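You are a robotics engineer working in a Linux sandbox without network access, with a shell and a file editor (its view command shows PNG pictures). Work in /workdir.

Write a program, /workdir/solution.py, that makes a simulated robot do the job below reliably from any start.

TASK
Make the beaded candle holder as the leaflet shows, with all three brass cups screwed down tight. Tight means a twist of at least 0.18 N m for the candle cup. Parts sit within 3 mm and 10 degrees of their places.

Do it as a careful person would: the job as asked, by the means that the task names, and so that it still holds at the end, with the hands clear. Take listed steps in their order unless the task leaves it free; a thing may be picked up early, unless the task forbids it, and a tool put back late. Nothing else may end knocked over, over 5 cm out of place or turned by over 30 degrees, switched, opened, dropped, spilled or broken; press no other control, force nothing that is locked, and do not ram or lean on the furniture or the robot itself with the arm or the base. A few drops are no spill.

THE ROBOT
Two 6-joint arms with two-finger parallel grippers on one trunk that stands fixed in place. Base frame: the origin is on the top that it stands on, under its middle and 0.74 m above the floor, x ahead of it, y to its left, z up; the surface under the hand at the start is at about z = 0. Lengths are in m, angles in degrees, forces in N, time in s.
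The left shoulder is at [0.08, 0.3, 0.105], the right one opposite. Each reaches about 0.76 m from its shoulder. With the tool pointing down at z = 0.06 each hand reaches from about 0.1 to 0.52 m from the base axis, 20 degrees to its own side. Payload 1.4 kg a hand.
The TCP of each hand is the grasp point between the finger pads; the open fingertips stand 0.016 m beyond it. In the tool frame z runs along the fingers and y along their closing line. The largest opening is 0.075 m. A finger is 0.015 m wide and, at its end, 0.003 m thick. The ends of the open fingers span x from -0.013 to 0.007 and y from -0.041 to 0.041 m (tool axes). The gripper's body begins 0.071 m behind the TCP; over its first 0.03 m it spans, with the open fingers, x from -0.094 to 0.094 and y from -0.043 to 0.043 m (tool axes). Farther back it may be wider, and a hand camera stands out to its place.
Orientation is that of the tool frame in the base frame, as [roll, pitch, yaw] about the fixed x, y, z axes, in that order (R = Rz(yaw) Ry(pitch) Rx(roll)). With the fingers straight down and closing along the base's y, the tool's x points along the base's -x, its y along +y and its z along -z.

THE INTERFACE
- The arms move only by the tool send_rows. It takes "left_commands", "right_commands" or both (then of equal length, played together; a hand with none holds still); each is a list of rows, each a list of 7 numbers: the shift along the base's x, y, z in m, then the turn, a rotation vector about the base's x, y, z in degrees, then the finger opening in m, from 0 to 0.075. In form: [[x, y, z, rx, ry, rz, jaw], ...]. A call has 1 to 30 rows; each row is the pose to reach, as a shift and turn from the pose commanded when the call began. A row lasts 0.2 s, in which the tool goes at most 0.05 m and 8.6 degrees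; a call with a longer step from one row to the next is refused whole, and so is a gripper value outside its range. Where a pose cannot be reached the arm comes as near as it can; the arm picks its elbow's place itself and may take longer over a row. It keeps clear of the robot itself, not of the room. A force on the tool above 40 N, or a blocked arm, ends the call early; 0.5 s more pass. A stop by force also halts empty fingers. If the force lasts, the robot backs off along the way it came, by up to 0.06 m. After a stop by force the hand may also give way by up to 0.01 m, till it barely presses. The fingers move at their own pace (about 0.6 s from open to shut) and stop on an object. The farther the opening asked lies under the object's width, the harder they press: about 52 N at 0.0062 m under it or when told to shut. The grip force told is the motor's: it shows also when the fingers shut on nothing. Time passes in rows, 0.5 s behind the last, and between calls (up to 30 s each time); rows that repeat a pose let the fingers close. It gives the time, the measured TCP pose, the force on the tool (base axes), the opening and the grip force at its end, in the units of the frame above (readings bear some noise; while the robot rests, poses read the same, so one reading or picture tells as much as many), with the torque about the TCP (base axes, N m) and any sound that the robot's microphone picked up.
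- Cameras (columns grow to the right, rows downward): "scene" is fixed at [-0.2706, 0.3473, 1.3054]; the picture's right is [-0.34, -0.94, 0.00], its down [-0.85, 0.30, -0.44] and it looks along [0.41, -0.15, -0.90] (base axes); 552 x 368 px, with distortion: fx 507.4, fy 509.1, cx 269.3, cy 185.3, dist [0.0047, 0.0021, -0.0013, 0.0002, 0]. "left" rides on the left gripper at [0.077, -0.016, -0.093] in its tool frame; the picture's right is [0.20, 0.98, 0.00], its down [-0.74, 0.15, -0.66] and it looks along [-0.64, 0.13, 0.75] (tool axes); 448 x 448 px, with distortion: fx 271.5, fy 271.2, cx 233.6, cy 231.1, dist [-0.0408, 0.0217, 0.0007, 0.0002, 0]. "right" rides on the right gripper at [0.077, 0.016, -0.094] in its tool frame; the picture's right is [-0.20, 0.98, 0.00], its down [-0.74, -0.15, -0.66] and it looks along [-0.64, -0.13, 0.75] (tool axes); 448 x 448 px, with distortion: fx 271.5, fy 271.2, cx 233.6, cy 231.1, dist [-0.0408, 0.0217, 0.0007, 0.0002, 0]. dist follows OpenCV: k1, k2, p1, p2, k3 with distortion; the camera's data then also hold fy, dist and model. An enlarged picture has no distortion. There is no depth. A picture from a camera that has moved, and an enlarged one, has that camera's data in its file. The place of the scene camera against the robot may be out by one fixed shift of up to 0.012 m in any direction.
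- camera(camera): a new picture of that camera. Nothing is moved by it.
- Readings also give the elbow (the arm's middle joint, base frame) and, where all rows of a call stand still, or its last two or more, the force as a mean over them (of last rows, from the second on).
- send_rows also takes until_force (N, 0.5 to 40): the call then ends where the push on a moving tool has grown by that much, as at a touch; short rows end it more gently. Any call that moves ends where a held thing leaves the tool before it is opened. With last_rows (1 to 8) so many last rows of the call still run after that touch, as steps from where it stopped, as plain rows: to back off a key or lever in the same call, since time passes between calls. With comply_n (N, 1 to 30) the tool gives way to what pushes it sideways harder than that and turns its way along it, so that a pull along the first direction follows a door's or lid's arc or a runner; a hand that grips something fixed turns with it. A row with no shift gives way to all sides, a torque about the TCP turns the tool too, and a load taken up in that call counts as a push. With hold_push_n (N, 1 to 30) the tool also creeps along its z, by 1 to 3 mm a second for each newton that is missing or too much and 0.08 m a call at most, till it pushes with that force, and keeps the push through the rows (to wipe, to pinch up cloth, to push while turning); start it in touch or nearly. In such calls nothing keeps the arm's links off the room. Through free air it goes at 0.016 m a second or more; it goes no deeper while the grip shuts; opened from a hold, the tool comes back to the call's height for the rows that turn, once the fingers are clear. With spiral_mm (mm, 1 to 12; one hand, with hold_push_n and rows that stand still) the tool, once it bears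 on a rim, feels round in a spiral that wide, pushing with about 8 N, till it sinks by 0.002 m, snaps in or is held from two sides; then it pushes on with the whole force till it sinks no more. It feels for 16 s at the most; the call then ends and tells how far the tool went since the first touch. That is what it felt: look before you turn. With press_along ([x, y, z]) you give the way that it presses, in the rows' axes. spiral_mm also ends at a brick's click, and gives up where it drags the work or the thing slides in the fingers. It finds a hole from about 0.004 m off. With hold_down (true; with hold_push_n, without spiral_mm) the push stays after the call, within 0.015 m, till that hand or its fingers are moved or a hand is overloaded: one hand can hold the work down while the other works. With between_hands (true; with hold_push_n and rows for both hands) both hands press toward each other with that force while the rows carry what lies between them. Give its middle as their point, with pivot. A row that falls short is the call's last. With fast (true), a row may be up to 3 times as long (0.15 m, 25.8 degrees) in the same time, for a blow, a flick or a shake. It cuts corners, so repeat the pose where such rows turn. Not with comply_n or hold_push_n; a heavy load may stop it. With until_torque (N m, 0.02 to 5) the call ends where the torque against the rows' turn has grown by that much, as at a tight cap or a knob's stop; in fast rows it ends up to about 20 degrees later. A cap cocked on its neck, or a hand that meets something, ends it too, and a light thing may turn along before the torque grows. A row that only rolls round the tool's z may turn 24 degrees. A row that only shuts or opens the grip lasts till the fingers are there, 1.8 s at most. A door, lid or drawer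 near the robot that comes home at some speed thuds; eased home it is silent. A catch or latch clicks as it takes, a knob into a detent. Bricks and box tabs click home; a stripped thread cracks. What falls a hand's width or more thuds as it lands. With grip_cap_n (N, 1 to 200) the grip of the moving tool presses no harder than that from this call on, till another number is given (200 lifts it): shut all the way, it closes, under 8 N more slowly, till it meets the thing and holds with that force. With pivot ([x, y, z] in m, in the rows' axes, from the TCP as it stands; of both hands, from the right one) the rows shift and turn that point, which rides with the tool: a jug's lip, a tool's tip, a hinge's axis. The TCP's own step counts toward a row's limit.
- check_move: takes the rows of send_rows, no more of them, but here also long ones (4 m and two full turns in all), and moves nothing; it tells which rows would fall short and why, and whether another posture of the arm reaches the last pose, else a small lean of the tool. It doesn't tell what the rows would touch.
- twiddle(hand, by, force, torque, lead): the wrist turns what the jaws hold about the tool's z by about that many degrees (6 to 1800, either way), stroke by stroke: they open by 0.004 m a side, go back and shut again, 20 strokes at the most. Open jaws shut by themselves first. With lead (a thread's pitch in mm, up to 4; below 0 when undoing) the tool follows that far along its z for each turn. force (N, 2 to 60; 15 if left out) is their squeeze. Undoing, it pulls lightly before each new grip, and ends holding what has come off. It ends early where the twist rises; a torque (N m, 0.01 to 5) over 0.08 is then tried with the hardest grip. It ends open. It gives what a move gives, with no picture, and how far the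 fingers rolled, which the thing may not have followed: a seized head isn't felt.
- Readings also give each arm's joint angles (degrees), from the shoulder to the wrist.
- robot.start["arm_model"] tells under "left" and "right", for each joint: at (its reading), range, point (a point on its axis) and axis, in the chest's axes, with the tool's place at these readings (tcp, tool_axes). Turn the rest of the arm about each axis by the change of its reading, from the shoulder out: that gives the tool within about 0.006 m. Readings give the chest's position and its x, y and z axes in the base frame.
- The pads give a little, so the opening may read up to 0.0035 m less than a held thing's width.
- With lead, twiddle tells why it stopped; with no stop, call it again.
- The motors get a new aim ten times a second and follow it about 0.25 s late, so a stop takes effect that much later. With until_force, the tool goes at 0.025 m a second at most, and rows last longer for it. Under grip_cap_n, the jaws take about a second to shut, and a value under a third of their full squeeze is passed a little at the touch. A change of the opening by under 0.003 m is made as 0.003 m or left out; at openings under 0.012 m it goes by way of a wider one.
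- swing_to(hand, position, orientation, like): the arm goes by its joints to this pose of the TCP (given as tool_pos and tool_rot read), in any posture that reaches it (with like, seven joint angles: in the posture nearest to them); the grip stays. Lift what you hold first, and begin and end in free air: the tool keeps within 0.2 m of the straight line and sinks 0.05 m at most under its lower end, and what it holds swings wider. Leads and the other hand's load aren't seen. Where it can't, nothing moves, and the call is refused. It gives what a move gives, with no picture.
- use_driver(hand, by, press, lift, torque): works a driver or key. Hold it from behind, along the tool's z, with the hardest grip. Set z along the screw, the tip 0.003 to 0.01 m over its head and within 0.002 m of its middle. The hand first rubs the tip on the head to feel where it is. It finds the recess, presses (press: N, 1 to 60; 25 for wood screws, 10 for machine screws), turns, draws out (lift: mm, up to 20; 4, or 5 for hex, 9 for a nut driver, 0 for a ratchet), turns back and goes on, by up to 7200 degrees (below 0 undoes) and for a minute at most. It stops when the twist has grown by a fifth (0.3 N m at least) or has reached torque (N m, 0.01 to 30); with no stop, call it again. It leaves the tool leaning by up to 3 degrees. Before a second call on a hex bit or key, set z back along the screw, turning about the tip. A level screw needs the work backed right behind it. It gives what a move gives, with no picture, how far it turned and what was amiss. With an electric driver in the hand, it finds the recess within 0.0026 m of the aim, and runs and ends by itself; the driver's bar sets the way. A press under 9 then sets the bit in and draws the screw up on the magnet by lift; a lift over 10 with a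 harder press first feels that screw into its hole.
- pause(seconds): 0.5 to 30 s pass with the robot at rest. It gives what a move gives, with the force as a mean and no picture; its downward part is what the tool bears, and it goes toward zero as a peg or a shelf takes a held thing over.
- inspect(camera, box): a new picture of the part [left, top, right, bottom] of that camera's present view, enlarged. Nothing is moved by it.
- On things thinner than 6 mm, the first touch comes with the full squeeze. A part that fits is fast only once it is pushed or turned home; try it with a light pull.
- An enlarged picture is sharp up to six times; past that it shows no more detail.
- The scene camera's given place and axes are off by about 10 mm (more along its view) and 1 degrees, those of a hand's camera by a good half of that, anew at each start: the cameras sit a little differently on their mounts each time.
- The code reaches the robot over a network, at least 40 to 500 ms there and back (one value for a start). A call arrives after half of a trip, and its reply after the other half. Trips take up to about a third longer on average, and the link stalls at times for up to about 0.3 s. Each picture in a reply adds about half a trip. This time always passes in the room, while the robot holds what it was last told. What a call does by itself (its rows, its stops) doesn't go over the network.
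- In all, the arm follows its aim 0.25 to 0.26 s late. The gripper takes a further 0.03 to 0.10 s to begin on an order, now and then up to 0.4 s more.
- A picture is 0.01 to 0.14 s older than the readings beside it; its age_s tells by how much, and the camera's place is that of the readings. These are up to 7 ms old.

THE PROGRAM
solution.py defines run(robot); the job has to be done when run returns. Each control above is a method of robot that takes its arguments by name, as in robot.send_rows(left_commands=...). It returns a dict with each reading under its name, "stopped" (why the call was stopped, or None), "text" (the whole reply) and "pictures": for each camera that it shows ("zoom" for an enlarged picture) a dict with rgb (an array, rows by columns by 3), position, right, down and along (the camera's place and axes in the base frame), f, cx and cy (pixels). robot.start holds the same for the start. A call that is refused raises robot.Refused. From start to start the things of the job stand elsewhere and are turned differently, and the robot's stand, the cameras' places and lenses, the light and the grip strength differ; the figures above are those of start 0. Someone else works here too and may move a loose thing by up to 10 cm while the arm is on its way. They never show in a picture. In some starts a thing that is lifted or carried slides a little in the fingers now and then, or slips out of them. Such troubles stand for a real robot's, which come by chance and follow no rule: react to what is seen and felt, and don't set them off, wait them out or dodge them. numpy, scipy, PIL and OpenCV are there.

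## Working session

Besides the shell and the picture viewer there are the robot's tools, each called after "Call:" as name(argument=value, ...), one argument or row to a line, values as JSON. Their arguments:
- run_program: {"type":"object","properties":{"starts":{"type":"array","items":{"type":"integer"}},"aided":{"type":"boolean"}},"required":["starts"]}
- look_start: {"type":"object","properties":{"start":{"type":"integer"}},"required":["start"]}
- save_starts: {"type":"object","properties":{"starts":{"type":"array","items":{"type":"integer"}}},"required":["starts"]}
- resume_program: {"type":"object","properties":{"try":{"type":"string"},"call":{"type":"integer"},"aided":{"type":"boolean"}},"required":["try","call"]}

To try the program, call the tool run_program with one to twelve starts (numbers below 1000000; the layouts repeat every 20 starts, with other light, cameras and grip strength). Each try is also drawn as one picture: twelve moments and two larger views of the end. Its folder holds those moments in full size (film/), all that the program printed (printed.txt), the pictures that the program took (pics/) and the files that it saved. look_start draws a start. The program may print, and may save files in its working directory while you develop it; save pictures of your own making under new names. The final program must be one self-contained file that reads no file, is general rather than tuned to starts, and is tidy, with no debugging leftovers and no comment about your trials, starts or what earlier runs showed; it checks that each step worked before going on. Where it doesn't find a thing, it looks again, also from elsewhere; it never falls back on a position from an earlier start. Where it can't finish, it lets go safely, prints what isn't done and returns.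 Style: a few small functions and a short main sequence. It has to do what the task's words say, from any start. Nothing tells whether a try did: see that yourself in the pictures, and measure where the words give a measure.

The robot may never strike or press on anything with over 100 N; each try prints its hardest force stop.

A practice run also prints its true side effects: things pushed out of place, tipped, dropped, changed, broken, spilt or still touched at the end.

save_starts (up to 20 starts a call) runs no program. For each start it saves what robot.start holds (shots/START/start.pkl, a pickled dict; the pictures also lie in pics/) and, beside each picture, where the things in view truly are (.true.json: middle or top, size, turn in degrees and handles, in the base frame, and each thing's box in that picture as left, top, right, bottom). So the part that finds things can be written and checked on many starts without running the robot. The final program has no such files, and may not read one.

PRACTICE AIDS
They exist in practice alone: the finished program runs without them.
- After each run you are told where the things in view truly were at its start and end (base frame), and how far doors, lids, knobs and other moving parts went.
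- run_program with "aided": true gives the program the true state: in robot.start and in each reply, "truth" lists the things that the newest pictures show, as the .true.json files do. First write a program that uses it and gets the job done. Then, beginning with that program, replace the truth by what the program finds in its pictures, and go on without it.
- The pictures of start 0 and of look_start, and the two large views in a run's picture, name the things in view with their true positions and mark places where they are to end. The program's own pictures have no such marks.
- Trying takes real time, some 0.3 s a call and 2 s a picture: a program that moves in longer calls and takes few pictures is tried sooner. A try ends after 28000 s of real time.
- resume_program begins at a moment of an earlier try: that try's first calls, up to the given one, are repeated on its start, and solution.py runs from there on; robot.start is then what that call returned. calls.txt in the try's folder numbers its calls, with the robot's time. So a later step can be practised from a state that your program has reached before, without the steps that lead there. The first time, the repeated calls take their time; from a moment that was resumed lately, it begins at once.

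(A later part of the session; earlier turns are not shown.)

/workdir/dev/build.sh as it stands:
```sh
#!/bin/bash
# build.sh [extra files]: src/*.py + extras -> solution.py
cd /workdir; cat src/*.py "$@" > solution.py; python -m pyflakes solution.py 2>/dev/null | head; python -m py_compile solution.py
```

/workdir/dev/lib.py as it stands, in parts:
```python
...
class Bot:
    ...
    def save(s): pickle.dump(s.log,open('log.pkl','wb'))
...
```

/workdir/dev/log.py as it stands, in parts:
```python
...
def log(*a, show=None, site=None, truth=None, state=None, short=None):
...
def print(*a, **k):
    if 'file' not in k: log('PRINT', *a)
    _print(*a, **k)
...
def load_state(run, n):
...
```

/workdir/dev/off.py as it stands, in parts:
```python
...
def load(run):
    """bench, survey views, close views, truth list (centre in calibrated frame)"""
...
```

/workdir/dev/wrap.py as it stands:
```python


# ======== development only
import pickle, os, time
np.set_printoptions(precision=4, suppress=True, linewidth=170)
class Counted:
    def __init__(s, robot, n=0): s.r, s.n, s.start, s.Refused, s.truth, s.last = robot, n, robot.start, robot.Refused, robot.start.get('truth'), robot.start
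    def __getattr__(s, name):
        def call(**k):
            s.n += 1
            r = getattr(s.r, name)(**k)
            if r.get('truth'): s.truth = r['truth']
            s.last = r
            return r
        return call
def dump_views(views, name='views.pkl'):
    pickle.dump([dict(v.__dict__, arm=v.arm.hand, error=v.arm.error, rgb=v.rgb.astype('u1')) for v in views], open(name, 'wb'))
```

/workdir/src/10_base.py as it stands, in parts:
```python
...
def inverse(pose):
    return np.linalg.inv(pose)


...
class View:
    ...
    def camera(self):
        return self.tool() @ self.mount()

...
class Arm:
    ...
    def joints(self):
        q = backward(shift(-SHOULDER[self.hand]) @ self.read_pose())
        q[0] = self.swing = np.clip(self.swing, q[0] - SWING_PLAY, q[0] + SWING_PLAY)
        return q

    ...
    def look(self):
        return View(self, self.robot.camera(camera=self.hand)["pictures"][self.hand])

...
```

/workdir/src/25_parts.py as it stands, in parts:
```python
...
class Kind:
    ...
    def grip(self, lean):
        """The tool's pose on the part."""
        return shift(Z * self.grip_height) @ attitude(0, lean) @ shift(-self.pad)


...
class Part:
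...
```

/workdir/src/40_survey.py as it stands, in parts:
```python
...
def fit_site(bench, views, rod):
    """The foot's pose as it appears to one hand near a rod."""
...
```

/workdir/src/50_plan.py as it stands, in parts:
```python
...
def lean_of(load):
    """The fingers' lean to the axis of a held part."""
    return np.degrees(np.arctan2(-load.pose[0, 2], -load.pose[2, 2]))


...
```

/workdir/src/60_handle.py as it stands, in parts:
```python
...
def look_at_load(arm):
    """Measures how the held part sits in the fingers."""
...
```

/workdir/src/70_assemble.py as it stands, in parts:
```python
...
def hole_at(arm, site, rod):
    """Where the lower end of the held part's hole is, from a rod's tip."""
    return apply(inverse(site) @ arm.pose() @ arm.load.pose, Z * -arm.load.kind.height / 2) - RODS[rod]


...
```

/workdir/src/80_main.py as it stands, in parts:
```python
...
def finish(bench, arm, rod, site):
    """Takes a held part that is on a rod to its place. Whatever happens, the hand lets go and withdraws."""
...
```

View /workdir/pics/t.png

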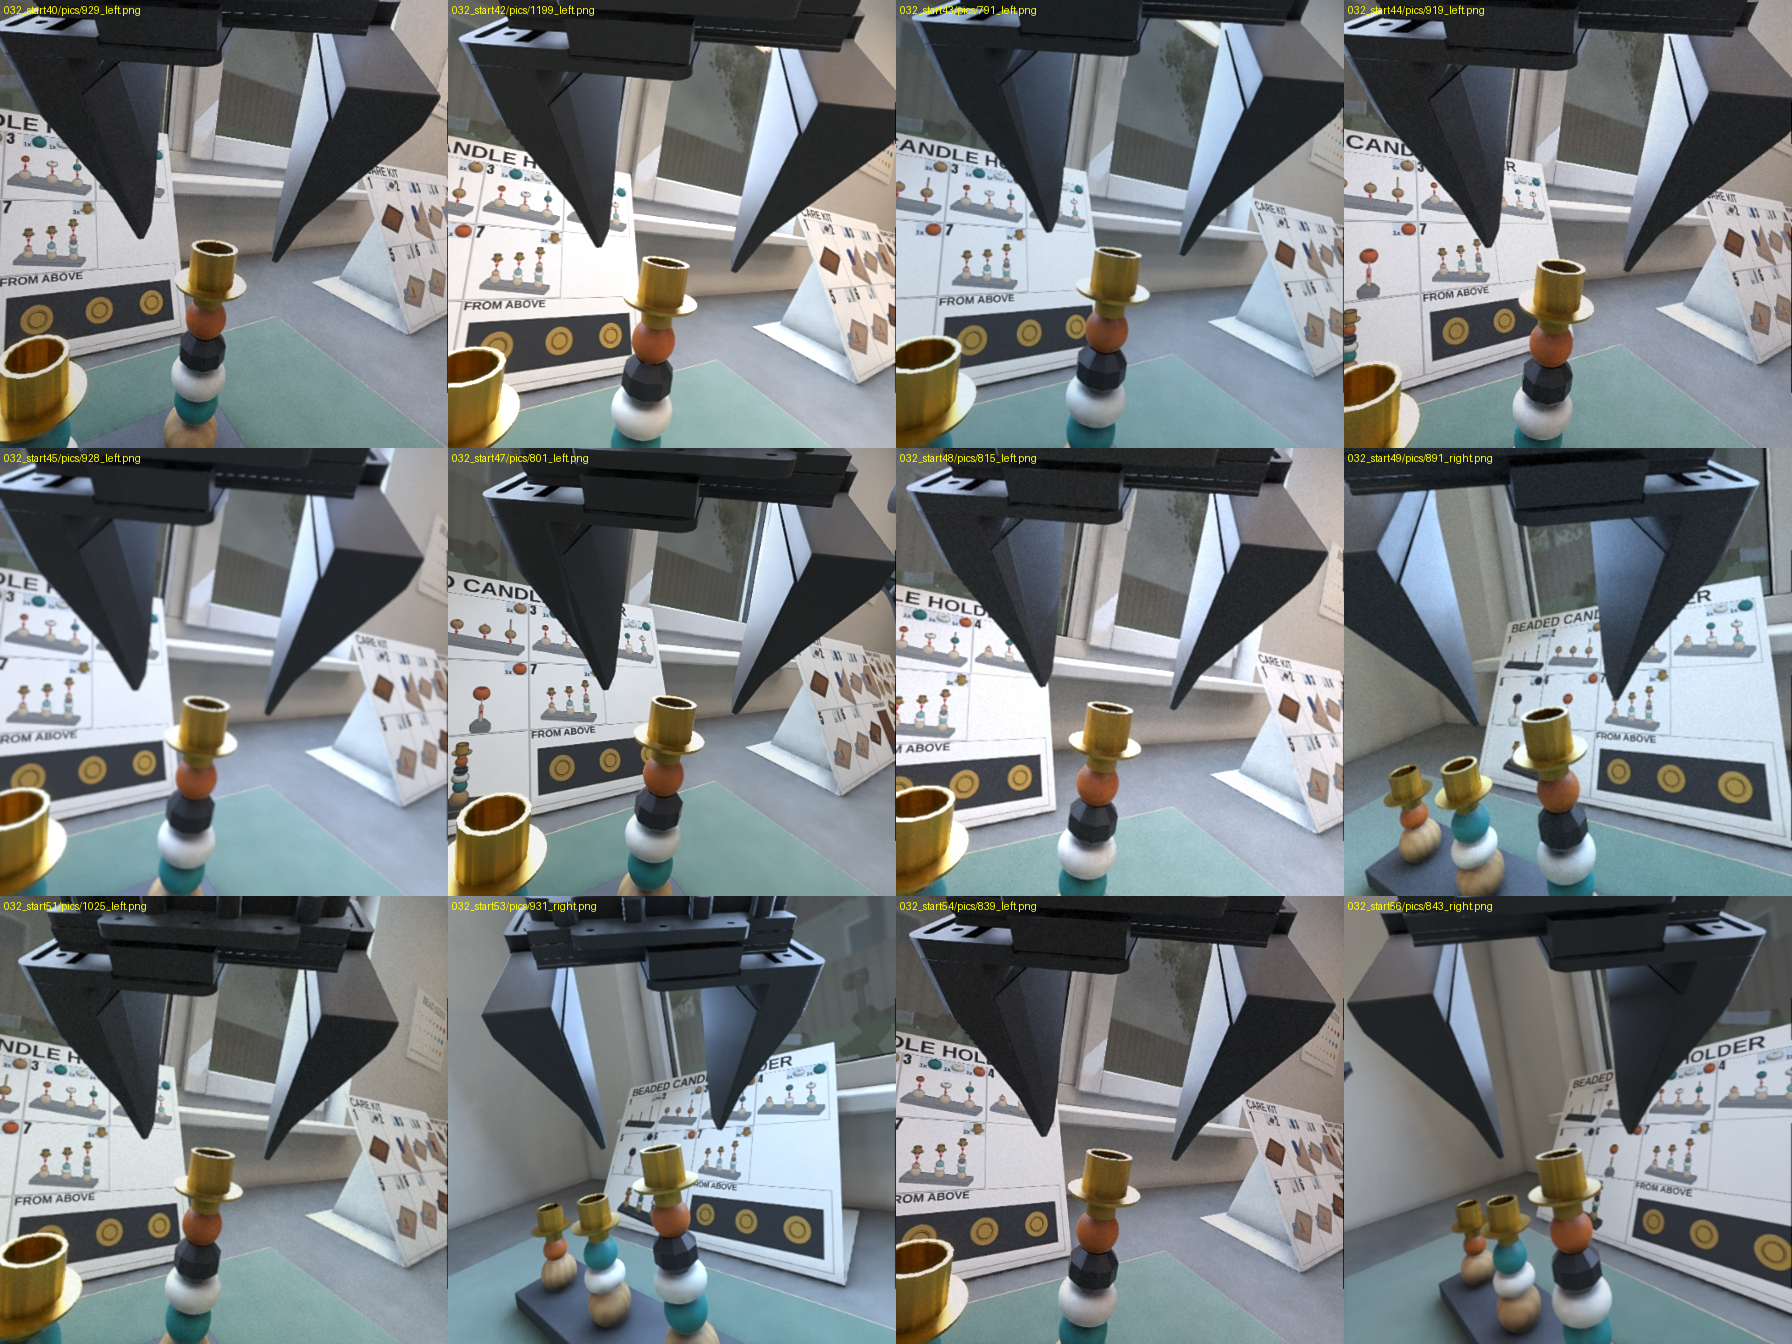

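```bash
cd /workdir; cat > dev/ends.py <<'EOF'
"""ends.py RUN: for each try the last wide hand picture in which the short and middle stacks are in view"""
import glob,sys,json,re,numpy as np
from PIL import Image, ImageDraw
ds=sorted(glob.glob(f'/workdir/runs/{sys.argv[1]}_start*'))
W=Image.new('RGB',(400*4,400*3))
for i,d in enumerate(ds):
    lay=int(d.split('start')[1])%20
    T=json.load(open(glob.glob(f'/workdir/shots/{lay}/pics/*scene.true.json')[0])); T=T if isinstance(T,list) else T['things']
    f=[t for t in T if t['name'] in('slate foot','candle board')][0]['centre']
    fs=sorted([x for x in glob.glob(d+'/pics/*.json') if 'zoom' not in x and 'scene' not in x], key=lambda f:int(f.split('/')[-1].split('_')[0]))
    for x in fs[::-1]:
        c=json.load(open(x)); R=np.array([c['right'],c['down'],c['along']])
        P=(np.array([[f[0],f[1]+.09,.05],[f[0],f[1]+.09,.11],[f[0],f[1],.05],[f[0],f[1],.125]])-c['position'])@R.T
        u=P[:,:2]/P[:,2:]*c['f']+[c['cx'],c['cy']]
        if (P[:,2]>0).all() and (u>10).all() and (u<438).all() and P[:,2].max()<.32: break
    im=Image.open(x[:-4]+'png').convert('RGB').rotate(180).resize((400,400)); ImageDraw.Draw(im).text((4,4),x[14:],fill=(255,255,0))
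    W.paste(im,(i%4*400,i//4*400))
W.save('/workdir/pics/t.png')
EOF
python dev/ends.py 032
```

```text
(no output)
```

View /workdir/pics/t.png

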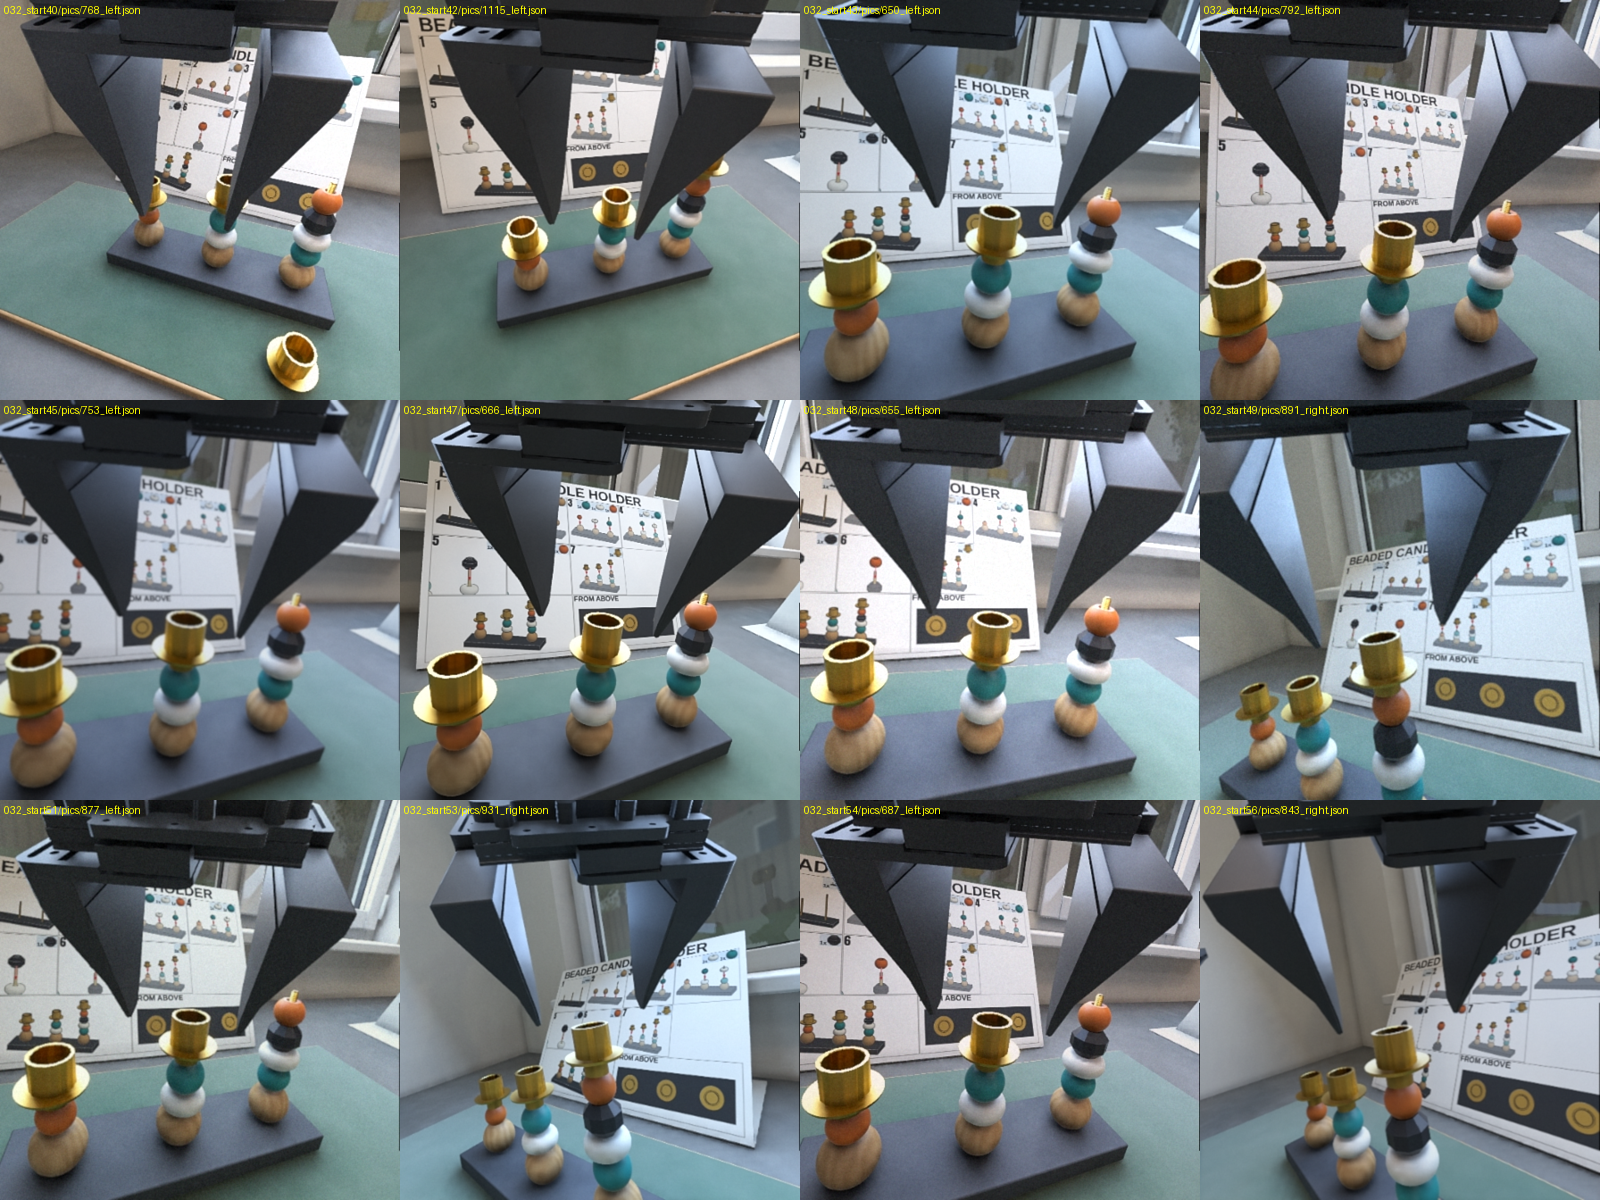

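```bash
cd /workdir; dev/build.sh dev/wrap.py dev/log.py
```

```text
(no output)
```

Call:
run_program(
  starts=[42,51],
  aided=true,
)

```text
start 42: the program ran to its end; ended at 1541 s after 784 calls; force stops 0; side effects: none; picture: runs/033_start42/film.png
truly, at the start (base frame, m): large bead middle [0.479, -0.146, 0.029], turned 124.0 degrees; small bead middle [0.193, 0.332, 0.011], turned -54.0 degrees; large bead middle [0.435, 0.379, 0.029], turned 66.0 degrees; round bead middle [0.23, 0.258, 0.025], turned 125.0 degrees; round bead middle [0.208, 0.007, 0.013], turned 17.0 degrees; disc bead middle [0.169, 0.232, 0.008], turned -23.0 degrees; faceted bead middle [0.32, 0.492, 0.014], turned -117.0 degrees; small bead middle [0.301, -0.207, 0.011], turned 39.0 degrees; candle cup middle [0.242, -0.067, 0.03], turned -53.0 degrees; candle cup middle [0.208, 0.157, 0.018], turned 151.0 degrees; candle cup middle [0.403, -0.138, 0.03], turned -99.0 degrees; slate foot middle [0.355, 0.135, 0.086], turned -90.0 degrees; candle board middle [0.355, 0.135, 0.006], turned -90.0 degrees; candle holder leaflet middle [0.617, 0.137, 0.133], turned -93.0 degrees; polish bottle middle [0.245, -0.51, 0.041], turned -90.0 degrees; care kit leaflet middle [0.464, -0.565, 0.133], turned -90.0 degrees
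truly, at the end (base frame, m): large bead middle [0.356, 0.225, 0.048], turned 33.0 degrees; disc bead middle [0.354, 0.135, 0.073], turned 137.0 degrees; round bead middle [0.353, 0.135, 0.094], turned 79.0 degrees; large bead middle [0.353, 0.135, 0.048], turned -107.0 degrees; round bead middle [0.353, 0.045, 0.078], turned -5.0 degrees; disc bead middle [0.353, 0.045, 0.099], turned -42.0 degrees; faceted bead middle [0.353, 0.045, 0.119], turned -174.0 degrees; small bead middle [0.353, 0.045, 0.141], turned 66.0 degrees; candle cup middle [0.354, 0.135, 0.125], turned -39.0 degrees; candle cup middle [0.355, 0.225, 0.104], turned 150.0 degrees; candle cup middle [0.353, 0.045, 0.17], turned -125.0 degrees; polish bottle middle [0.245, -0.51, 0.041], turned -90.0 degrees; oil vial middle [0.145, -0.545, 0.034], turned -90.0 degrees; care kit leaflet middle [0.464, -0.565, 0.133], turned -90.0 degrees; slate foot middle [0.354, 0.135, 0.086], turned -90.0 degrees

start 51: the program ran to its end; ended at 1470 s after 769 calls; force stops 0; side effects: none; picture: runs/033_start51/film.png
truly, at the start (base frame, m): large bead middle [0.542, -0.196, 0.018], turned -32.0 degrees; small bead middle [0.185, 0.344, 0.012], turned -42.0 degrees; large bead middle [0.274, 0.288, 0.029], turned 122.0 degrees; disc bead middle [0.381, -0.196, 0.008], turned 46.0 degrees; round bead middle [0.438, 0.417, 0.025], turned -67.0 degrees; large bead middle [0.399, -0.049, 0.029], turned -89.0 degrees; round bead middle [0.232, 0.004, 0.025], turned 87.0 degrees; disc bead middle [0.457, 0.242, 0.02], turned -45.0 degrees; faceted bead middle [0.183, 0.227, 0.012], turned -17.0 degrees; small bead middle [0.467, -0.031, 0.023], turned 140.0 degrees; candle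 cup middle [0.335, 0.437, 0.03], turned -5.0 degrees; candle cup middle [0.326, -0.112, 0.03], turned -107.0 degrees; candle cup middle [0.253, -0.168, 0.03], turned -29.0 degrees; slate foot middle [0.355, 0.135, 0.086], turned -90.0 degrees; candle board middle [0.355, 0.135, 0.006], turned -90.0 degrees; candle holder leaflet middle [0.614, 0.149, 0.133], turned -91.0 degrees
truly, at the end (base frame, m): large bead middle [0.356, 0.044, 0.048], turned -115.0 degrees; small bead middle [0.355, 0.044, 0.141], turned 155.0 degrees; large bead middle [0.358, 0.224, 0.048], turned 87.0 degrees; disc bead middle [0.355, 0.044, 0.099], turned 30.0 degrees; round bead middle [0.356, 0.134, 0.094], turned -113.0 degrees; large bead middle [0.357, 0.135, 0.048], turned -68.0 degrees; round bead middle [0.356, 0.044, 0.078], turned 76.0 degrees; disc bead middle [0.356, 0.134, 0.073], turned -46.0 degrees; faceted bead middle [0.355, 0.044, 0.119], turned -61.0 degrees; small bead middle [0.359, 0.223, 0.075], turned 136.0 degrees; candle cup middle [0.359, 0.224, 0.104], turned -63.0 degrees; candle cup middle [0.357, 0.134, 0.125], turned -108.0 degrees; candle cup middle [0.355, 0.044, 0.17], turned -37.0 degrees; polish bottle middle [0.245, -0.51, 0.041], turned -90.0 degrees; care kit leaflet middle [0.464, -0.565, 0.133], turned -90.0 degrees; slate foot middle [0.357, 0.134, 0.086], turned -91.0 degrees
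```

```bash
cd /workdir; python - <<'EOF'
import re
for s in (42,51,40,45):
    L=[l.split() for l in open(f'runs/032_start{s}/calls.txt') if l[0].isdigit()]
    t=''.join({'send_rows':'.','camera':'C','inspect':'z'}.get(l[3],'?') for l in L)
    print(s)
    for i in range(0,len(t),100): print('%4d'%(i+1),t[i:i+100])
EOF
head -3 runs/032_start42/calls.txt
```

```text
42
   1 .....C.C.C.C.C.C.C.C.C.z.z.z.C.C.C.C..C.C.C.C.C.C.z.z.z.C.C.C.C.C.C...z..........z.Cz...Cz....z.....
 101 Cz..z........z.Cz..Cz.....z.....Cz...z......z.Cz...Cz.....z.....Cz...z.....z.Cz...Cz....z......Cz...
 201 z.....z.....z..Cz..Cz....z......Cz..z.......z.Cz...Cz..z......Cz..z.....z.Cz...Cz....z.....Cz..z..z.
 301 ......z..........z.....z.Cz...Cz.....z.....Cz..z..z......z.Cz...Cz....z.....Cz...z.....z.Cz...Cz....
 401 z.....Cz...z.......z.Cz...Cz..z.....................................................................
 501 .................Cz...z.....C.C.C.C.C.C.C.C.C.C.C.C...C.C.C.C.C.C.C.C.C...Cz.Cz.Cz..z.......z.Cz...C
 601 z...z........................................................................................Cz..z..
 701 ......z.Cz...Cz.......z.............................................................................
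 801 ....................................................................................................
 901 ....................................................................................................
1001 ..............................C.C.C.C.C.C.C.C.C.C.C.C...C.C.C.C.C.C.C.C.C...Cz......................
1101 ..............................Cz....
51
   1 .....C.C.C.C.C.C.C.C.C.z.z.z.C.C.C.C..C.C.C.C.C.C.z.z.z.C.C.C.C.C.C...z......z.Cz...Cz..z.....Cz..z.
 101 ........z.Cz..Cz....z......Cz...z..z.........z........z.......z.Cz...Cz.....z.....Cz....z.......z..C
 201 z..Cz....z......Cz..z.........z.Cz...Cz....z.z............C.C.C.C.C.C.C.C.C.C.C.C...C.C.C.C.C.C.C.C.
 301 C...Cz.Cz.Cz..z......z.Cz...Cz..z......Cz..z.....z.Cz...Cz....z.....Cz..z.......z.Cz..Cz..z.....Cz..
 401 .z......z.Cz...Cz..z.....Cz...z....C.C.C.C.C.C.C.C.C.C.C.C...C.C.C.C.C.C.C.C.C...Cz.Cz.Cz...z..z....
 501 ..z.......z.....z..Cz..Cz.z......Cz..z..z.....z..Cz..Cz....z.....Cz..z........z.Cz...Cz....z.z.Cz...
 601 Cz.....z..........................................................................................Cz
 701 ..z.........z.Cz...Cz...z...........................................................................
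 801 ................Cz..z.......z.Cz..Cz.....z..........................................................
 901 ............................................................Cz....
40
   1 .....C.C.C.C.C.C.C.C.C.z.z.z.C.C.C.C..C.C.C.C.C.C.z.z.z.C.C.C.C.C.C...z.....z.Cz..Cz...z.....Cz..z..
 101 .....z..Cz...Cz.....z......Cz....z.......z.Cz...Cz.....z......Cz....z........z..Cz...Cz..z.....Cz..z
 201 .....z.Cz..Cz.....z.....Cz....z......z.Cz...Cz.z.....Cz....z........z.Cz...Cz.....z......Cz..z......
 301 ..z.Cz..Cz.....z.....Cz..z.....z.Cz...Cz..z.....Cz...z......z........z.....z.Cz...Cz.....z.....Cz..z
 401 .......z.Cz..Cz...z.................................................................................
 501 ......Cz...z........z..Cz...Cz...z..................................................................
 601 ........................Cz..z...z.....z........z....z.....z.Cz...Cz.......z............C.C.C.C.C.C.C
 701 .C.C.C.C.C...C.C.C.C.C.C.C.C.C...Cz.Cz.Cz..z.....z.Cz...Cz...z......................................
 801 .................................................................Cz....
45
   1 .....C.C.C.C.C.C.C.C.C.z.z.z.C.C.C.C..C.C.C.C.C.C.z.z.z.C.C.C.C.C.C....z.....z.Cz..Cz...z.....Cz..z.
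 101 .......z.Cz..Cz...z.....Cz..z........z.......z.....z.Cz...Cz....z......Cz..z........z.Cz...Cz...z...
 201 ..Cz...z......z..Cz...Cz.....z.....Cz..z........z.Cz...Cz.z.....Cz...z.........z.Cz...Cz.....z.....C
 301 z...z.....z..Cz...Cz...z.....Cz..z....z........z..Cz...Cz...z.....Cz..z.......z.Cz...Cz.z.....Cz...z
 401 .......z.Cz...Cz..z.................................................................................
 501 .......Cz..z..............C.C.C.C.C.C.C.C.C.C.C.C...C.C.C.C.C.C.C.C.C...Cz.Cz.Cz..z..........z..Cz..
 601 .Cz....z...................................................................................Cz...z..z
 701 ......z..Cz...Cz.......z.z.Cz..Cz.......z.z.Cz...Cz..z..............................................
 801 ..............................................................Cz....
1 2.0 s send_rows
2 4.3 s send_rows
3 6.4 s send_rows
```

```bash
cd /workdir; python - <<'EOF'
L=[l.split() for l in open(f'runs/032_start42/calls.txt') if l[0].isdigit()]
t=[float(l[1]) for l in L]
for i in range(715,1035,20): print(i+1,' '.join('%.1f%s'%(t[k]-t[k-1],'' if L[k][3]=='send_rows' else L[k][3][0]) for k in range(i,i+20)))
print(t[1020:1032])
for i in range(1075,1130,20): print(i+1,' '.join('%.1f%s'%(t[k]-t[k-1],'' if L[k][3]=='send_rows' else L[k][3][0]) for k in range(i,min(i+20,len(t)))))
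EOF
grep -n "STEP candle cup 2" -A200 runs/033_start42/log.txt | cut -c1-210 | grep -v "site\|find\|  step" | head -60
```

```text
716 1.6 1.1 1.1 1.1 2.2 4.1 1.1 0.2i 6.3 1.6 5.1 0.9 1.0 1.1 1.1 1.1 1.1 1.0 1.1 1.1
736 1.5 1.8 1.1 2.1 7.9 1.1 1.6 5.1 1.1 1.1 2.3 5.8 1.1 1.5 5.1 1.1 1.0 2.1 6.3 1.1
756 1.6 5.1 1.1 1.1 2.0 8.0 1.3 1.7 5.1 1.0 1.3 1.1 2.0 6.3 1.1 1.7 5.0 1.1 1.1 2.3
776 6.3 1.0 1.5 5.1 1.3 1.1 2.2 7.5 1.7 1.5 5.1 1.3 1.3 1.1 2.2 5.9 1.3 1.7 5.0 1.3
796 1.3 1.1 2.0 7.1 1.7 1.7 5.0 0.9 1.3 1.1 2.2 5.9 1.1 1.7 5.0 1.1 1.3 1.1 2.3 6.2
816 1.1 1.7 5.1 1.0 1.5 1.1 2.3 6.3 1.1 1.7 5.2 1.2 2.1 1.1 2.1 5.9 0.8 1.7 5.1 0.9
836 2.2 1.0 2.1 5.9 1.1 1.7 5.6 1.2 2.2 1.7 2.3 1.1 1.1 1.1 1.0 1.1 1.1 1.1 1.0 1.1
856 1.1 1.1 1.0 1.1 1.1 1.1 1.6 2.9 1.1 1.1 2.2 5.1 0.9 1.7 5.0 1.1 1.1 1.7 1.0 1.1
876 1.1 1.1 1.0 1.1 1.1 1.1 1.0 1.1 1.1 1.1 1.0 1.1 1.1 1.7 2.9 1.0 1.1 2.3 8.3 1.0
896 1.5 5.1 0.9 1.2 1.1 1.7 1.1 1.0 1.1 1.1 1.1 1.0 1.1 1.1 1.1 1.1 1.1 1.0 1.1 1.1
916 1.0 1.5 2.7 1.1 2.4 5.6 1.1 1.7 5.0 0.9 2.1 1.0 1.7 1.1 1.1 1.1 1.0 1.1 1.1 1.0
936 1.1 1.1 1.1 1.0 1.1 1.1 1.1 1.0 1.5 2.9 1.0 2.3 7.5 1.1 1.6 5.1 1.1 1.1 1.6 1.1
956 1.1 1.0 1.1 1.1 1.1 1.1 1.0 1.1 1.1 1.1 1.0 1.1 1.1 1.0 1.7 2.7 1.1 2.0 6.7 1.1
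976 1.7 5.0 1.1 1.1 1.1 1.6 1.1 1.1 1.0 1.1 1.1 1.0 1.1 1.1 1.1 1.0 1.1 1.1 1.1 1.0
996 1.1 1.7 2.7 1.0 1.1 2.1 6.1 1.0 1.5 5.2 1.1 1.3 1.0 1.7 1.1 1.0 1.1 1.1 1.1 1.0
1016 1.1 1.1 1.0 1.1 1.1 1.1 1.1 1.0 1.1 1.7 1.7 1.3 1.0 4.9 1.9 0.2c 2.3 0.2c 2.4 0.1c
[1934.1, 1935.2, 1936.2, 1937.3, 1939.0, 1940.7, 1942.0, 1943.0, 1947.9, 1949.8, 1950.0, 1952.3]
1076 4.7 0.2c 0.4i 2.1 2.1 1.1 3.2 3.5 1.7 5.1 1.1 1.1 1.0 1.1 1.1 1.1 1.0 1.1 1.5 1.9
1096 1.0 2.1 7.1 1.0 1.7 5.1 0.9 1.1 1.0 2.1 8.0 1.0 1.7 5.1 0.9 1.1 2.0 7.7 1.7 3.7
1116 1.0 1.7 1.1 1.0 1.1 1.1 1.0 1.1 1.1 1.1 1.0 1.7 1.5 1.8 2.1 0.2c 0.4i 1.4 1.0 4.7
300:630 STEP candle cup 2
302-633 pick candle cup left [406.0 -134.0 30.0] 41.60 5.07 40.09 1.61
303-639   lower [0.6 0.5 -1.6] [0.1 0.1 0.8] 
304-642   load [3.6 -0.6 14.9] [-2.1 -0.6 -1.3] 1.95 0.83 0.0263
305-645   load [3.2 -0.7 14.9] [-0.4 -0.0 0.1] 0.68 0.84 0.0263
308-650   load [3.9 -0.5 13.8] [0.6 0.2 -1.1] 0.77 0.85 0.0263
309-650   est [-0.3 0.2 8.2] [-1.4 0.7 7.1] [-0.8 0.7 6.6] [-0.8 0.7 6.6] -40.37 TRUE [-1.0 1.0 6.0] 1 -90.00 foot [355.0 135.0 -90.0]
310-654   aligned [-0.2 -0.4 2.8] TRUE [0.0 -1.0 2.0] 1 -90.00 foot [355.0 135.0 -90.0]
311-655   push [-0.7 -0.3 -0.7] 7.19 [0.9 0.4 2.9] TRUE [0.0 -0.0 -1.0] 2 -90.00 foot [355.0 135.0 -90.0]
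312-656   push [-1.1 -0.5 -5.0] 10.12 [-2.5 1.3 2.3] TRUE [0.0 -0.0 -5.0] 0 -90.00 foot [354.0 135.0 -90.0]
313-658   load [3.9 -0.9 13.9] [0.1 -0.4 0.1] 2.18 0.86 0.0263
314-658   bottom [-2.0 -0.3 -4.7] TRUE [0.0 -0.0 -5.0] 0 -90.00 foot [354.0 135.0 -90.0]
315-659   stroke 60.00 [-7.0 -20.0 4.0] [-3.4 1.8 -1.7] 0.0263 [-1.2 0.6 0.3]  TRUE [0.0 -0.0 -5.0] 0 -149.00 foot [354.0 135.0 -90.0]
323-670   twists inf [3.0 6.0 4.0 2.0 5.0 4.0 3.0] TRUE [0.0 -0.0 -5.0] 0 -143.00 foot [354.0 135.0 -90.0]
324-676   stroke 180.05 [21.0 12.0 0.0] [-1.7 -0.1 -1.3] 0.0263 [-1.2 -0.1 0.7]  TRUE [0.0 -0.0 -6.0] 0 97.00 foot [354.0 135.0 -90.0]
325-683   stroke 299.79 [7.0 -8.0 3.0] [-2.4 0.1 -1.3] 0.0263 [-1.4 -0.8 -0.4]  TRUE [0.0 -0.0 -6.0] 0 -14.00 foot [354.0 135.0 -90.0]
326-689   stroke 419.20 [10.0 12.0 2.0] [-2.5 -1.2 -0.7] 0.0255 [-1.4 -1.4 1.3]  TRUE [0.0 -0.0 -6.0] 0 -134.00 foot [354.0 135.0 -90.0]
327-696   stroke 539.19 [2.0 4.0 -1.0] [-2.0 -0.1 -0.7] 0.0255 [-1.4 -0.7 0.0]  TRUE [0.0 -0.0 -7.0] 0 113.00 foot [354.0 135.0 -90.0]
328-702   stroke 659.03 [-6.0 -17.0 5.0] [-2.2 -0.5 -2.3] 0.0263 [-1.5 -1.0 0.3]  TRUE [0.0 -0.0 -7.0] 0 -2.00 foot [354.0 135.0 -90.0]
329-710   stroke 779.13 [-6.0 -2.0 1.0] [-1.6 -0.1 -1.2] 0.0263 [-1.5 -0.5 0.8]  TRUE [0.0 -0.0 -7.0] 0 -118.00 foot [354.0 135.0 -90.0]
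330-717   stroke 899.07 [-1.0 3.0 7.0] [-1.6 -0.6 -2.3] 0.0263 [-1.6 -0.7 -0.0]  TRUE [0.0 -0.0 -8.0] 0 125.00 foot [354.0 135.0 -90.0]
331-725   stroke 1019.21 [13.0 7.0 7.0] [-5.4 -0.3 -3.7] 0.0255 [-1.5 -0.2 0.1]  TRUE [0.0 -0.0 -8.0] 0 6.00 foot [354.0 135.0 -90.0]
332-732   stroke 1138.98 [-7.0 14.0 3.0] [-1.7 0.4 -1.4] 0.0263 [-2.0 -1.2 1.0]  TRUE [0.0 -0.0 -8.0] 0 -112.00 foot [354.0 135.0 -90.0]
333-739   stroke 1259.17 [8.0 16.0 3.0] [-0.7 -0.5 -2.3] 0.0263 [-1.8 -1.3 -0.3]  TRUE [0.0 -0.0 -9.0] 0 137.00 foot [354.0 135.0 -90.0]
334-746   stroke 1379.32 [-9.0 11.0 2.0] [-0.4 -0.1 -1.5] 0.0263 [-1.8 -1.2 0.2]  TRUE [0.0 -0.0 -9.0] 0 25.00 foot [354.0 135.0 -90.0]
335-753   stroke 1499.41 [19.0 -9.0 14.0] [-4.0 -0.4 -2.2] 0.0263 [-1.7 -0.8 -0.6]  TRUE [0.0 -0.0 -9.0] 0 -84.00 foot [354.0 135.0 -90.0]
336-759   stroke 1504.64 [2.0 4.0 -2.0] [-0.2 2.4 -0.5] 0.0255 [0.2 -1.0 -0.5] stopped in row 3 (left hand): the torque grew by t TRUE [0.0 -0.0 -9.0] 0 -91.00 foot [354.0 135.0 -90.0]
348-774   twists 0.0400 [12.0 14.0 8.0 12.0 25.0 18.0 18.0 21.0 30.0 36.0 41.0] TRUE [0.0 -0.0 -9.0] 0 -125.00 foot [354.0 135.0 -90.0]
351-780 SEEN candle cup 2 [-0.5 -0.0 0.4]
352-784 END 1541.30
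```

```bash
cd /workdir; cat > dev/r42.py <<'EOF'


def run(robot):
    global _R
    _R = Counted(robot)
    b = load_state('033_start42', 630); arm = b.arms[0]; arm.jaw = 0
    for a in b.arms: a.swing = 0; a.joints()
    arm.load = Part(CUP, inverse(CUP.grip(40)))
    look_at_load(arm)
    v = arm.look(); site = fit_site(b, [v], 2)
    log('  bottom', hole_at(arm, site, 2) * 1e3, lean_of(arm.load), truth=(arm, 2))
    try: finish(b, arm, 2, site)
    except Trouble as t: print(t)
EOF
dev/build.sh dev/wrap.py dev/log.py dev/r42.py; ls runs/032_start42/pics | sort -n | awk -F_ '$1>735 && $1<800' | grep png
```

```text
753_left.png
754_zoom.png
757_zoom.png
766_zoom.png
768_left.png
769_zoom.png
773_left.png
774_zoom.png
782_zoom.png
```

Call:
resume_program(
  try="032_start42",
  call=723,
  aided=true,
)

```text
start 42: the program ran to its end; ended at 1640 s after 115 calls; force stops 0; side effects: none; picture: runs/034_start42/film.png
truly, at the start (base frame, m): large bead middle [0.479, -0.146, 0.029], turned 124.0 degrees; small bead middle [0.193, 0.332, 0.011], turned -54.0 degrees; large bead middle [0.435, 0.379, 0.029], turned 66.0 degrees; round bead middle [0.23, 0.258, 0.025], turned 125.0 degrees; round bead middle [0.208, 0.007, 0.013], turned 17.0 degrees; disc bead middle [0.169, 0.232, 0.008], turned -23.0 degrees; faceted bead middle [0.32, 0.492, 0.014], turned -117.0 degrees; small bead middle [0.301, -0.207, 0.011], turned 39.0 degrees; candle cup middle [0.242, -0.067, 0.03], turned -53.0 degrees; candle cup middle [0.208, 0.157, 0.018], turned 151.0 degrees; candle cup middle [0.403, -0.138, 0.03], turned -99.0 degrees; slate foot middle [0.355, 0.135, 0.086], turned -90.0 degrees; candle board middle [0.355, 0.135, 0.006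], turned -90.0 degrees; candle holder leaflet middle [0.617, 0.137, 0.133], turned -93.0 degrees; polish bottle middle [0.245, -0.51, 0.041], turned -90.0 degrees; care kit leaflet middle [0.464, -0.565, 0.133], turned -90.0 degrees
truly, at the end (base frame, m): large bead middle [0.355, 0.224, 0.048], turned 35.0 degrees; disc bead middle [0.354, 0.134, 0.073], turned 136.0 degrees; round bead middle [0.354, 0.045, 0.078], turned 66.0 degrees; large bead middle [0.355, 0.134, 0.048], turned -106.0 degrees; round bead middle [0.354, 0.134, 0.094], turned 5.0 degrees; disc bead middle [0.354, 0.044, 0.099], turned -44.0 degrees; faceted bead middle [0.354, 0.044, 0.119], turned -162.0 degrees; small bead middle [0.354, 0.044, 0.141], turned 67.0 degrees; candle cup middle [0.355, 0.134, 0.125], turned -51.0 degrees; candle cup middle [0.355, 0.224, 0.104], turned 106.0 degrees; candle cup middle [0.354, 0.044, 0.17], turned -124.0 degrees; slate foot middle [0.355, 0.134, 0.086], turned -90.0 degrees; candle board middle [0.355, 0.134, 0.006], turned -90.0 degrees; polish bottle middle [0.245, -0.51, 0.041], turned -90.0 degrees; candle holder leaflet middle [0.617, 0.137, 0.133], turned -93.0 degrees; oil vial middle [0.145, -0.545, 0.034], turned -90.0 degrees
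```

```bash
cd /workdir; ls runs | tail -5; cut -c1-200 runs/034_start42/log.txt | grep -v "  step"
```

```text
032_start54
032_start56
033_start42
033_start51
034_start42
3   load [5.2 -1.1 11.2] [-0.6 -1.1 -5.0] 1.26 0.85 0.0263
4   site [0.1 -0.9 2.0] [0.4 0.1 0.1] 120 80 0.47
4   bottom [-0.7 1.1 -4.9] 41.26 TRUE [0.0 -0.0 -5.0] 0 -90.00 foot [355.0 135.0 -90.0]
5   stroke 58.05 [1.0 -23.0 1.0] [-3.5 1.0 -1.7] 0.0263 [-0.5 1.5 0.2]  TRUE [0.0 -0.0 -5.0] 0 -147.00 foot [355.0 135.0 -90.0]
17   twists inf [2.0 4.0 7.0 0.0 7.0 2.0 11.0] TRUE [0.0 -0.0 -5.0] 0 -143.00 foot [355.0 135.0 -90.0]
23   stroke 178.67 [14.0 -22.0 6.0] [-3.9 1.1 -2.1] 0.0263 [-0.6 1.7 0.2]  TRUE [0.0 -0.0 -6.0] 0 97.00 foot [355.0 135.0 -90.0]
28   stroke 299.17 [-14.0 -19.0 -5.0] [2.5 -0.5 3.7] 0.0259 [-1.5 -0.0 0.4]  TRUE [0.0 -0.0 -6.0] 0 -21.00 foot [355.0 135.0 -90.0]
35   stroke 419.19 [-10.0 -9.0 3.0] [0.8 0.5 2.0] 0.0255 [-0.8 2.0 1.0]  TRUE [0.0 -0.0 -6.0] 0 -135.00 foot [355.0 135.0 -90.0]
42   stroke 538.26 [24.0 0.0 6.0] [2.6 -1.4 4.3] 0.0255 [-0.2 3.5 0.5]  TRUE [0.0 -0.0 -7.0] 0 115.00 foot [355.0 135.0 -90.0]
49   stroke 657.12 [0.0 12.0 1.0] [-1.7 0.5 -0.5] 0.0259 [-0.5 2.9 0.6]  TRUE [0.0 -0.0 -7.0] 0 4.00 foot [355.0 135.0 -90.0]
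55   stroke 776.99 [12.0 -13.0 11.0] [-5.5 2.3 -3.1] 0.0259 [-0.5 1.6 0.1]  TRUE [0.0 -0.0 -7.0] 0 -104.00 foot [355.0 135.0 -90.0]
61   stroke 896.38 [0.0 14.0 0.0] [-1.5 1.6 -0.1] 0.0255 [-1.6 -0.3 0.3]  TRUE [0.0 -0.0 -8.0] 0 150.00 foot [355.0 134.0 -90.0]
68   stroke 1016.40 [-2.0 15.0 -1.0] [-2.0 1.5 -1.4] 0.0255 [-1.4 0.4 0.4]  TRUE [0.0 -0.0 -8.0] 0 44.00 foot [355.0 134.0 -90.0]
74   stroke 1136.54 [-12.0 -18.0 0.0] [-7.6 1.7 -3.0] 0.0255 [-1.6 -0.8 0.2]  TRUE [0.0 -0.0 -8.0] 0 -64.00 foot [355.0 134.0 -90.0]
80   stroke 1256.24 [0.0 -24.0 2.0] [-7.4 2.5 -2.9] 0.0255 [-0.8 1.1 0.4]  TRUE [0.0 -0.0 -8.0] 0 -171.00 foot [355.0 134.0 -90.0]
86   stroke 1375.96 [18.0 15.0 -2.0] [-1.2 1.0 0.1] 0.0255 [-1.8 0.4 0.2]  TRUE [-1.0 -0.0 -9.0] 0 82.00 foot [355.0 134.0 -90.0]
92   stroke 1496.13 [2.0 8.0 3.0] [-2.0 -0.3 -0.7] 0.0259 [-1.4 0.3 0.4]  TRUE [0.0 -0.0 -9.0] 0 -22.00 foot [355.0 134.0 -90.0]
98   stroke 1581.04 [3.0 3.0 -8.0] [2.1 -1.3 1.6] 0.0263 [-1.3 -0.6 0.3] stopped in row 17 (left hand): the torque grew by  TRUE [-1.0 -0.0 -9.0] 0 -93.00 foot [355.0 134.0 -90.0]
113   twists 0.0400 [18.0 10.0 16.0 29.0 15.0 38.0 27.0 20.0 36.0 34.0 43.0] TRUE [-1.0 -0.0 -9.0] 0 -124.00 foot [355.0 134.0 -90.0]
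```

```bash
cd /workdir; cat > solution.py <<'EOF'
def run(robot):
    print(robot.start["text"][:900])
    r = robot.camera(camera="left")
    for t in r.get("truth", []):
        if t["name"] in ("candle cup", "slate foot"): print({k: t[k] for k in ("name", "centre", "yaw", "tilt") if k in t})
    robot.inspect(camera="left", box=[130, 110, 350, 330])
EOF
```

```text
(no output)
```

Call:
resume_program(
  try="032_start42",
  call=839,
  aided=true,
)

```text
start 42: the program ran to its end; ended at 1646 s after 2 calls; force stops 0; side effects: candle cup is still touched; picture: runs/035_start42/film.png
truly, at the start (base frame, m): large bead middle [0.479, -0.146, 0.029], turned 124.0 degrees; small bead middle [0.193, 0.332, 0.011], turned -54.0 degrees; large bead middle [0.435, 0.379, 0.029], turned 66.0 degrees; round bead middle [0.23, 0.258, 0.025], turned 125.0 degrees; round bead middle [0.208, 0.007, 0.013], turned 17.0 degrees; disc bead middle [0.169, 0.232, 0.008], turned -23.0 degrees; faceted bead middle [0.32, 0.492, 0.014], turned -117.0 degrees; small bead middle [0.301, -0.207, 0.011], turned 39.0 degrees; candle cup middle [0.242, -0.067, 0.03], turned -53.0 degrees; candle cup middle [0.208, 0.157, 0.018], turned 151.0 degrees; candle cup middle [0.403, -0.138, 0.03], turned -99.0 degrees; slate foot middle [0.355, 0.135, 0.086], turned -90.0 degrees; candle board middle [0.355, 0.135, 0.006], turned -90.0 degrees; candle holder leaflet middle [0.617, 0.137, 0.133], turned -93.0 degrees; polish bottle middle [0.245, -0.51, 0.041], turned -90.0 degrees; care kit leaflet middle [0.464, -0.565, 0.133], turned -90.0 degrees
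truly, at the end (base frame, m): large bead middle [0.356, 0.223, 0.049], turned 35.0 degrees; disc bead middle [0.354, 0.132, 0.074], turned 136.0 degrees; round bead middle [0.354, 0.043, 0.079], turned 67.0 degrees; large bead middle [0.355, 0.132, 0.049], turned -106.0 degrees; round bead middle [0.353, 0.133, 0.094], turned 4.0 degrees; disc bead middle [0.353, 0.043, 0.1], turned -43.0 degrees; faceted bead middle [0.353, 0.043, 0.12], turned -161.0 degrees; small bead middle [0.352, 0.043, 0.142], turned 68.0 degrees; candle cup middle [0.353, 0.133, 0.125], turned -51.0 degrees; candle cup middle [0.354, 0.223, 0.105], turned 105.0 degrees; candle cup middle [0.352, 0.043, 0.172], turned -113.0 degrees; slate foot middle [0.354, 0.133, 0.087], turned -90.0 degrees; candle board middle [0.355, 0.134, 0.006], turned -90.0 degrees; candle holder leaflet middle [0.617, 0.137, 0.133], turned -93.0 degrees; polish bottle middle [0.245, -0.51, 0.041], turned -90.0 degrees; oil vial middle [0.145, -0.545, 0.034], turned -90.0 degrees
time_s: 1645.4
left_tool_pos: [0.3488, 0.0413, 0.1896]
left_tool_rot: [165.3, 42.9, 73.0]
left_wrist_force: [-2.2, 4.5, 11.1]
left_moment: [-0.04, 0.69, 0.03]
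left_opening: 0.0281
left_grasp_force: 25.6
left_joint angles: [32.4, 2.9, 0.0, 93.5, 52.9, 55.4, -58.9]
left_elbow: [0.088, 0.2819, 0.369]
right_tool_pos: [0.2606, -0.299, 0.2409]
right_tool_rot: [-179.9, 22.2, -179.9]
right_wrist_force: [0.6, 0.7, -1.0]
right_moment: [-0.03, -0.02, -0.02]
right_opening: 0.0599
right_grasp_force: 0.0
right_joint angles: [0.5, -19.5, 0.0, 93.3, 84.0, 90.3, 0.3]
right_elbow: [-0.0079, -0.301, 0.354]
left joints allow a turn about the tool's z of: [50.0, -190.0]
chest position: [-0.0, -0.0001, 0.1049]
chest axes: [[1.0, 0.0, 0.0001], [0.0, 1.0, 0.0], [-0.0001, 0.0, 1.0]]
{'name': 'candle cup', 'centre': [0.353, 0.133, 0.125], 'yaw': -51.0, 'tilt': 1}
{'name': 'candle cup', 'centre': [0.354, 0.223, 0.105], 'yaw': 105.0, 'tilt': 1}
{'name': 'candle cup', 'centre': [0.352, 0.043, 0.172], 'yaw': -113.0, 'tilt': 1}
{'name': 'slate foot', 'centre': [0.354, 0.133, 0.087], 'yaw': -90.0, 'tilt': 1}
```

Call:
resume_program(
  try="032_start42",
  call=1026,
  aided=true,
)

```text
start 42: the program ran to its end; ended at 1941 s after 2 calls; force stops 0; side effects: none; picture: runs/036_start42/film.png
truly, at the start (base frame, m): large bead middle [0.479, -0.146, 0.029], turned 124.0 degrees; small bead middle [0.193, 0.332, 0.011], turned -54.0 degrees; large bead middle [0.435, 0.379, 0.029], turned 66.0 degrees; round bead middle [0.23, 0.258, 0.025], turned 125.0 degrees; round bead middle [0.208, 0.007, 0.013], turned 17.0 degrees; disc bead middle [0.169, 0.232, 0.008], turned -23.0 degrees; faceted bead middle [0.32, 0.492, 0.014], turned -117.0 degrees; small bead middle [0.301, -0.207, 0.011], turned 39.0 degrees; candle cup middle [0.242, -0.067, 0.03], turned -53.0 degrees; candle cup middle [0.208, 0.157, 0.018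], turned 151.0 degrees; candle cup middle [0.403, -0.138, 0.03], turned -99.0 degrees; slate foot middle [0.355, 0.135, 0.086], turned -90.0 degrees; candle board middle [0.355, 0.135, 0.006], turned -90.0 degrees; candle holder leaflet middle [0.617, 0.137, 0.133], turned -93.0 degrees; polish bottle middle [0.245, -0.51, 0.041], turned -90.0 degrees; care kit leaflet middle [0.464, -0.565, 0.133], turned -90.0 degrees
truly, at the end (base frame, m): large bead middle [0.357, 0.222, 0.048], turned 35.0 degrees; disc bead middle [0.354, 0.131, 0.073], turned 136.0 degrees; round bead middle [0.354, 0.042, 0.078], turned 66.0 degrees; large bead middle [0.355, 0.131, 0.048], turned -107.0 degrees; round bead middle [0.354, 0.132, 0.094], turned 4.0 degrees; disc bead middle [0.353, 0.042, 0.099], turned -43.0 degrees; faceted bead middle [0.353, 0.042, 0.119], turned -161.0 degrees; small bead middle [0.354, 0.042, 0.142], turned 69.0 degrees; candle cup middle [0.355, 0.132, 0.125], turned -51.0 degrees; candle cup middle [0.356, 0.221, 0.104], turned 105.0 degrees; candle cup middle [0.354, 0.042, 0.171], turned -68.0 degrees; slate foot middle [0.355, 0.132, 0.086], turned -91.0 degrees; candle board middle [0.356, 0.133, 0.006], turned -90.0 degrees; polish bottle middle [0.245, -0.51, 0.041], turned -90.0 degrees; candle holder leaflet middle [0.617, 0.137, 0.133], turned -93.0 degrees; oil vial middle [0.145, -0.545, 0.034], turned -90.0 degrees
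time_s: 1940.7
left_tool_pos: [0.3456, 0.0481, 0.1945]
left_tool_rot: [178.6, 39.5, 144.1]
left_wrist_force: [-1.7, 2.0, -1.7]
left_moment: [-0.05, -0.02, -0.01]
left_opening: 0.0414
left_grasp_force: 0.1
left_joint angles: [43.4, -1.3, 0.0, 96.1, 46.0, 96.1, 5.8]
left_elbow: [0.07, 0.2899, 0.369]
right_tool_pos: [0.2609, -0.2993, 0.2412]
right_tool_rot: [-179.9, 22.2, -179.9]
right_wrist_force: [0.6, 0.8, -1.0]
right_moment: [-0.03, -0.02, -0.03]
right_opening: 0.0599
right_grasp_force: 0.0
right_joint angles: [0.4, -19.4, 0.0, 93.2, 84.0, 90.2, 0.3]
right_elbow: [-0.0079, -0.3, 0.354]
left joints allow a turn about the tool's z of: [130.0, -110.0]
chest position: [-0.0, -0.0001, 0.1049]
chest axes: [[1.0, 0.0, 0.0], [0.0, 1.0, 0.0], [0.0, 0.0, 1.0]]
{'name': 'candle cup', 'centre': [0.355, 0.132, 0.125], 'yaw': -51.0, 'tilt': 0}
{'name': 'candle cup', 'centre': [0.356, 0.221, 0.104], 'yaw': 105.0, 'tilt': 0}
{'name': 'candle cup', 'centre': [0.354, 0.042, 0.171], 'yaw': -68.0, 'tilt': 0}
{'name': 'slate foot', 'centre': [0.355, 0.132, 0.086], 'yaw': -91.0, 'tilt': 0}
```

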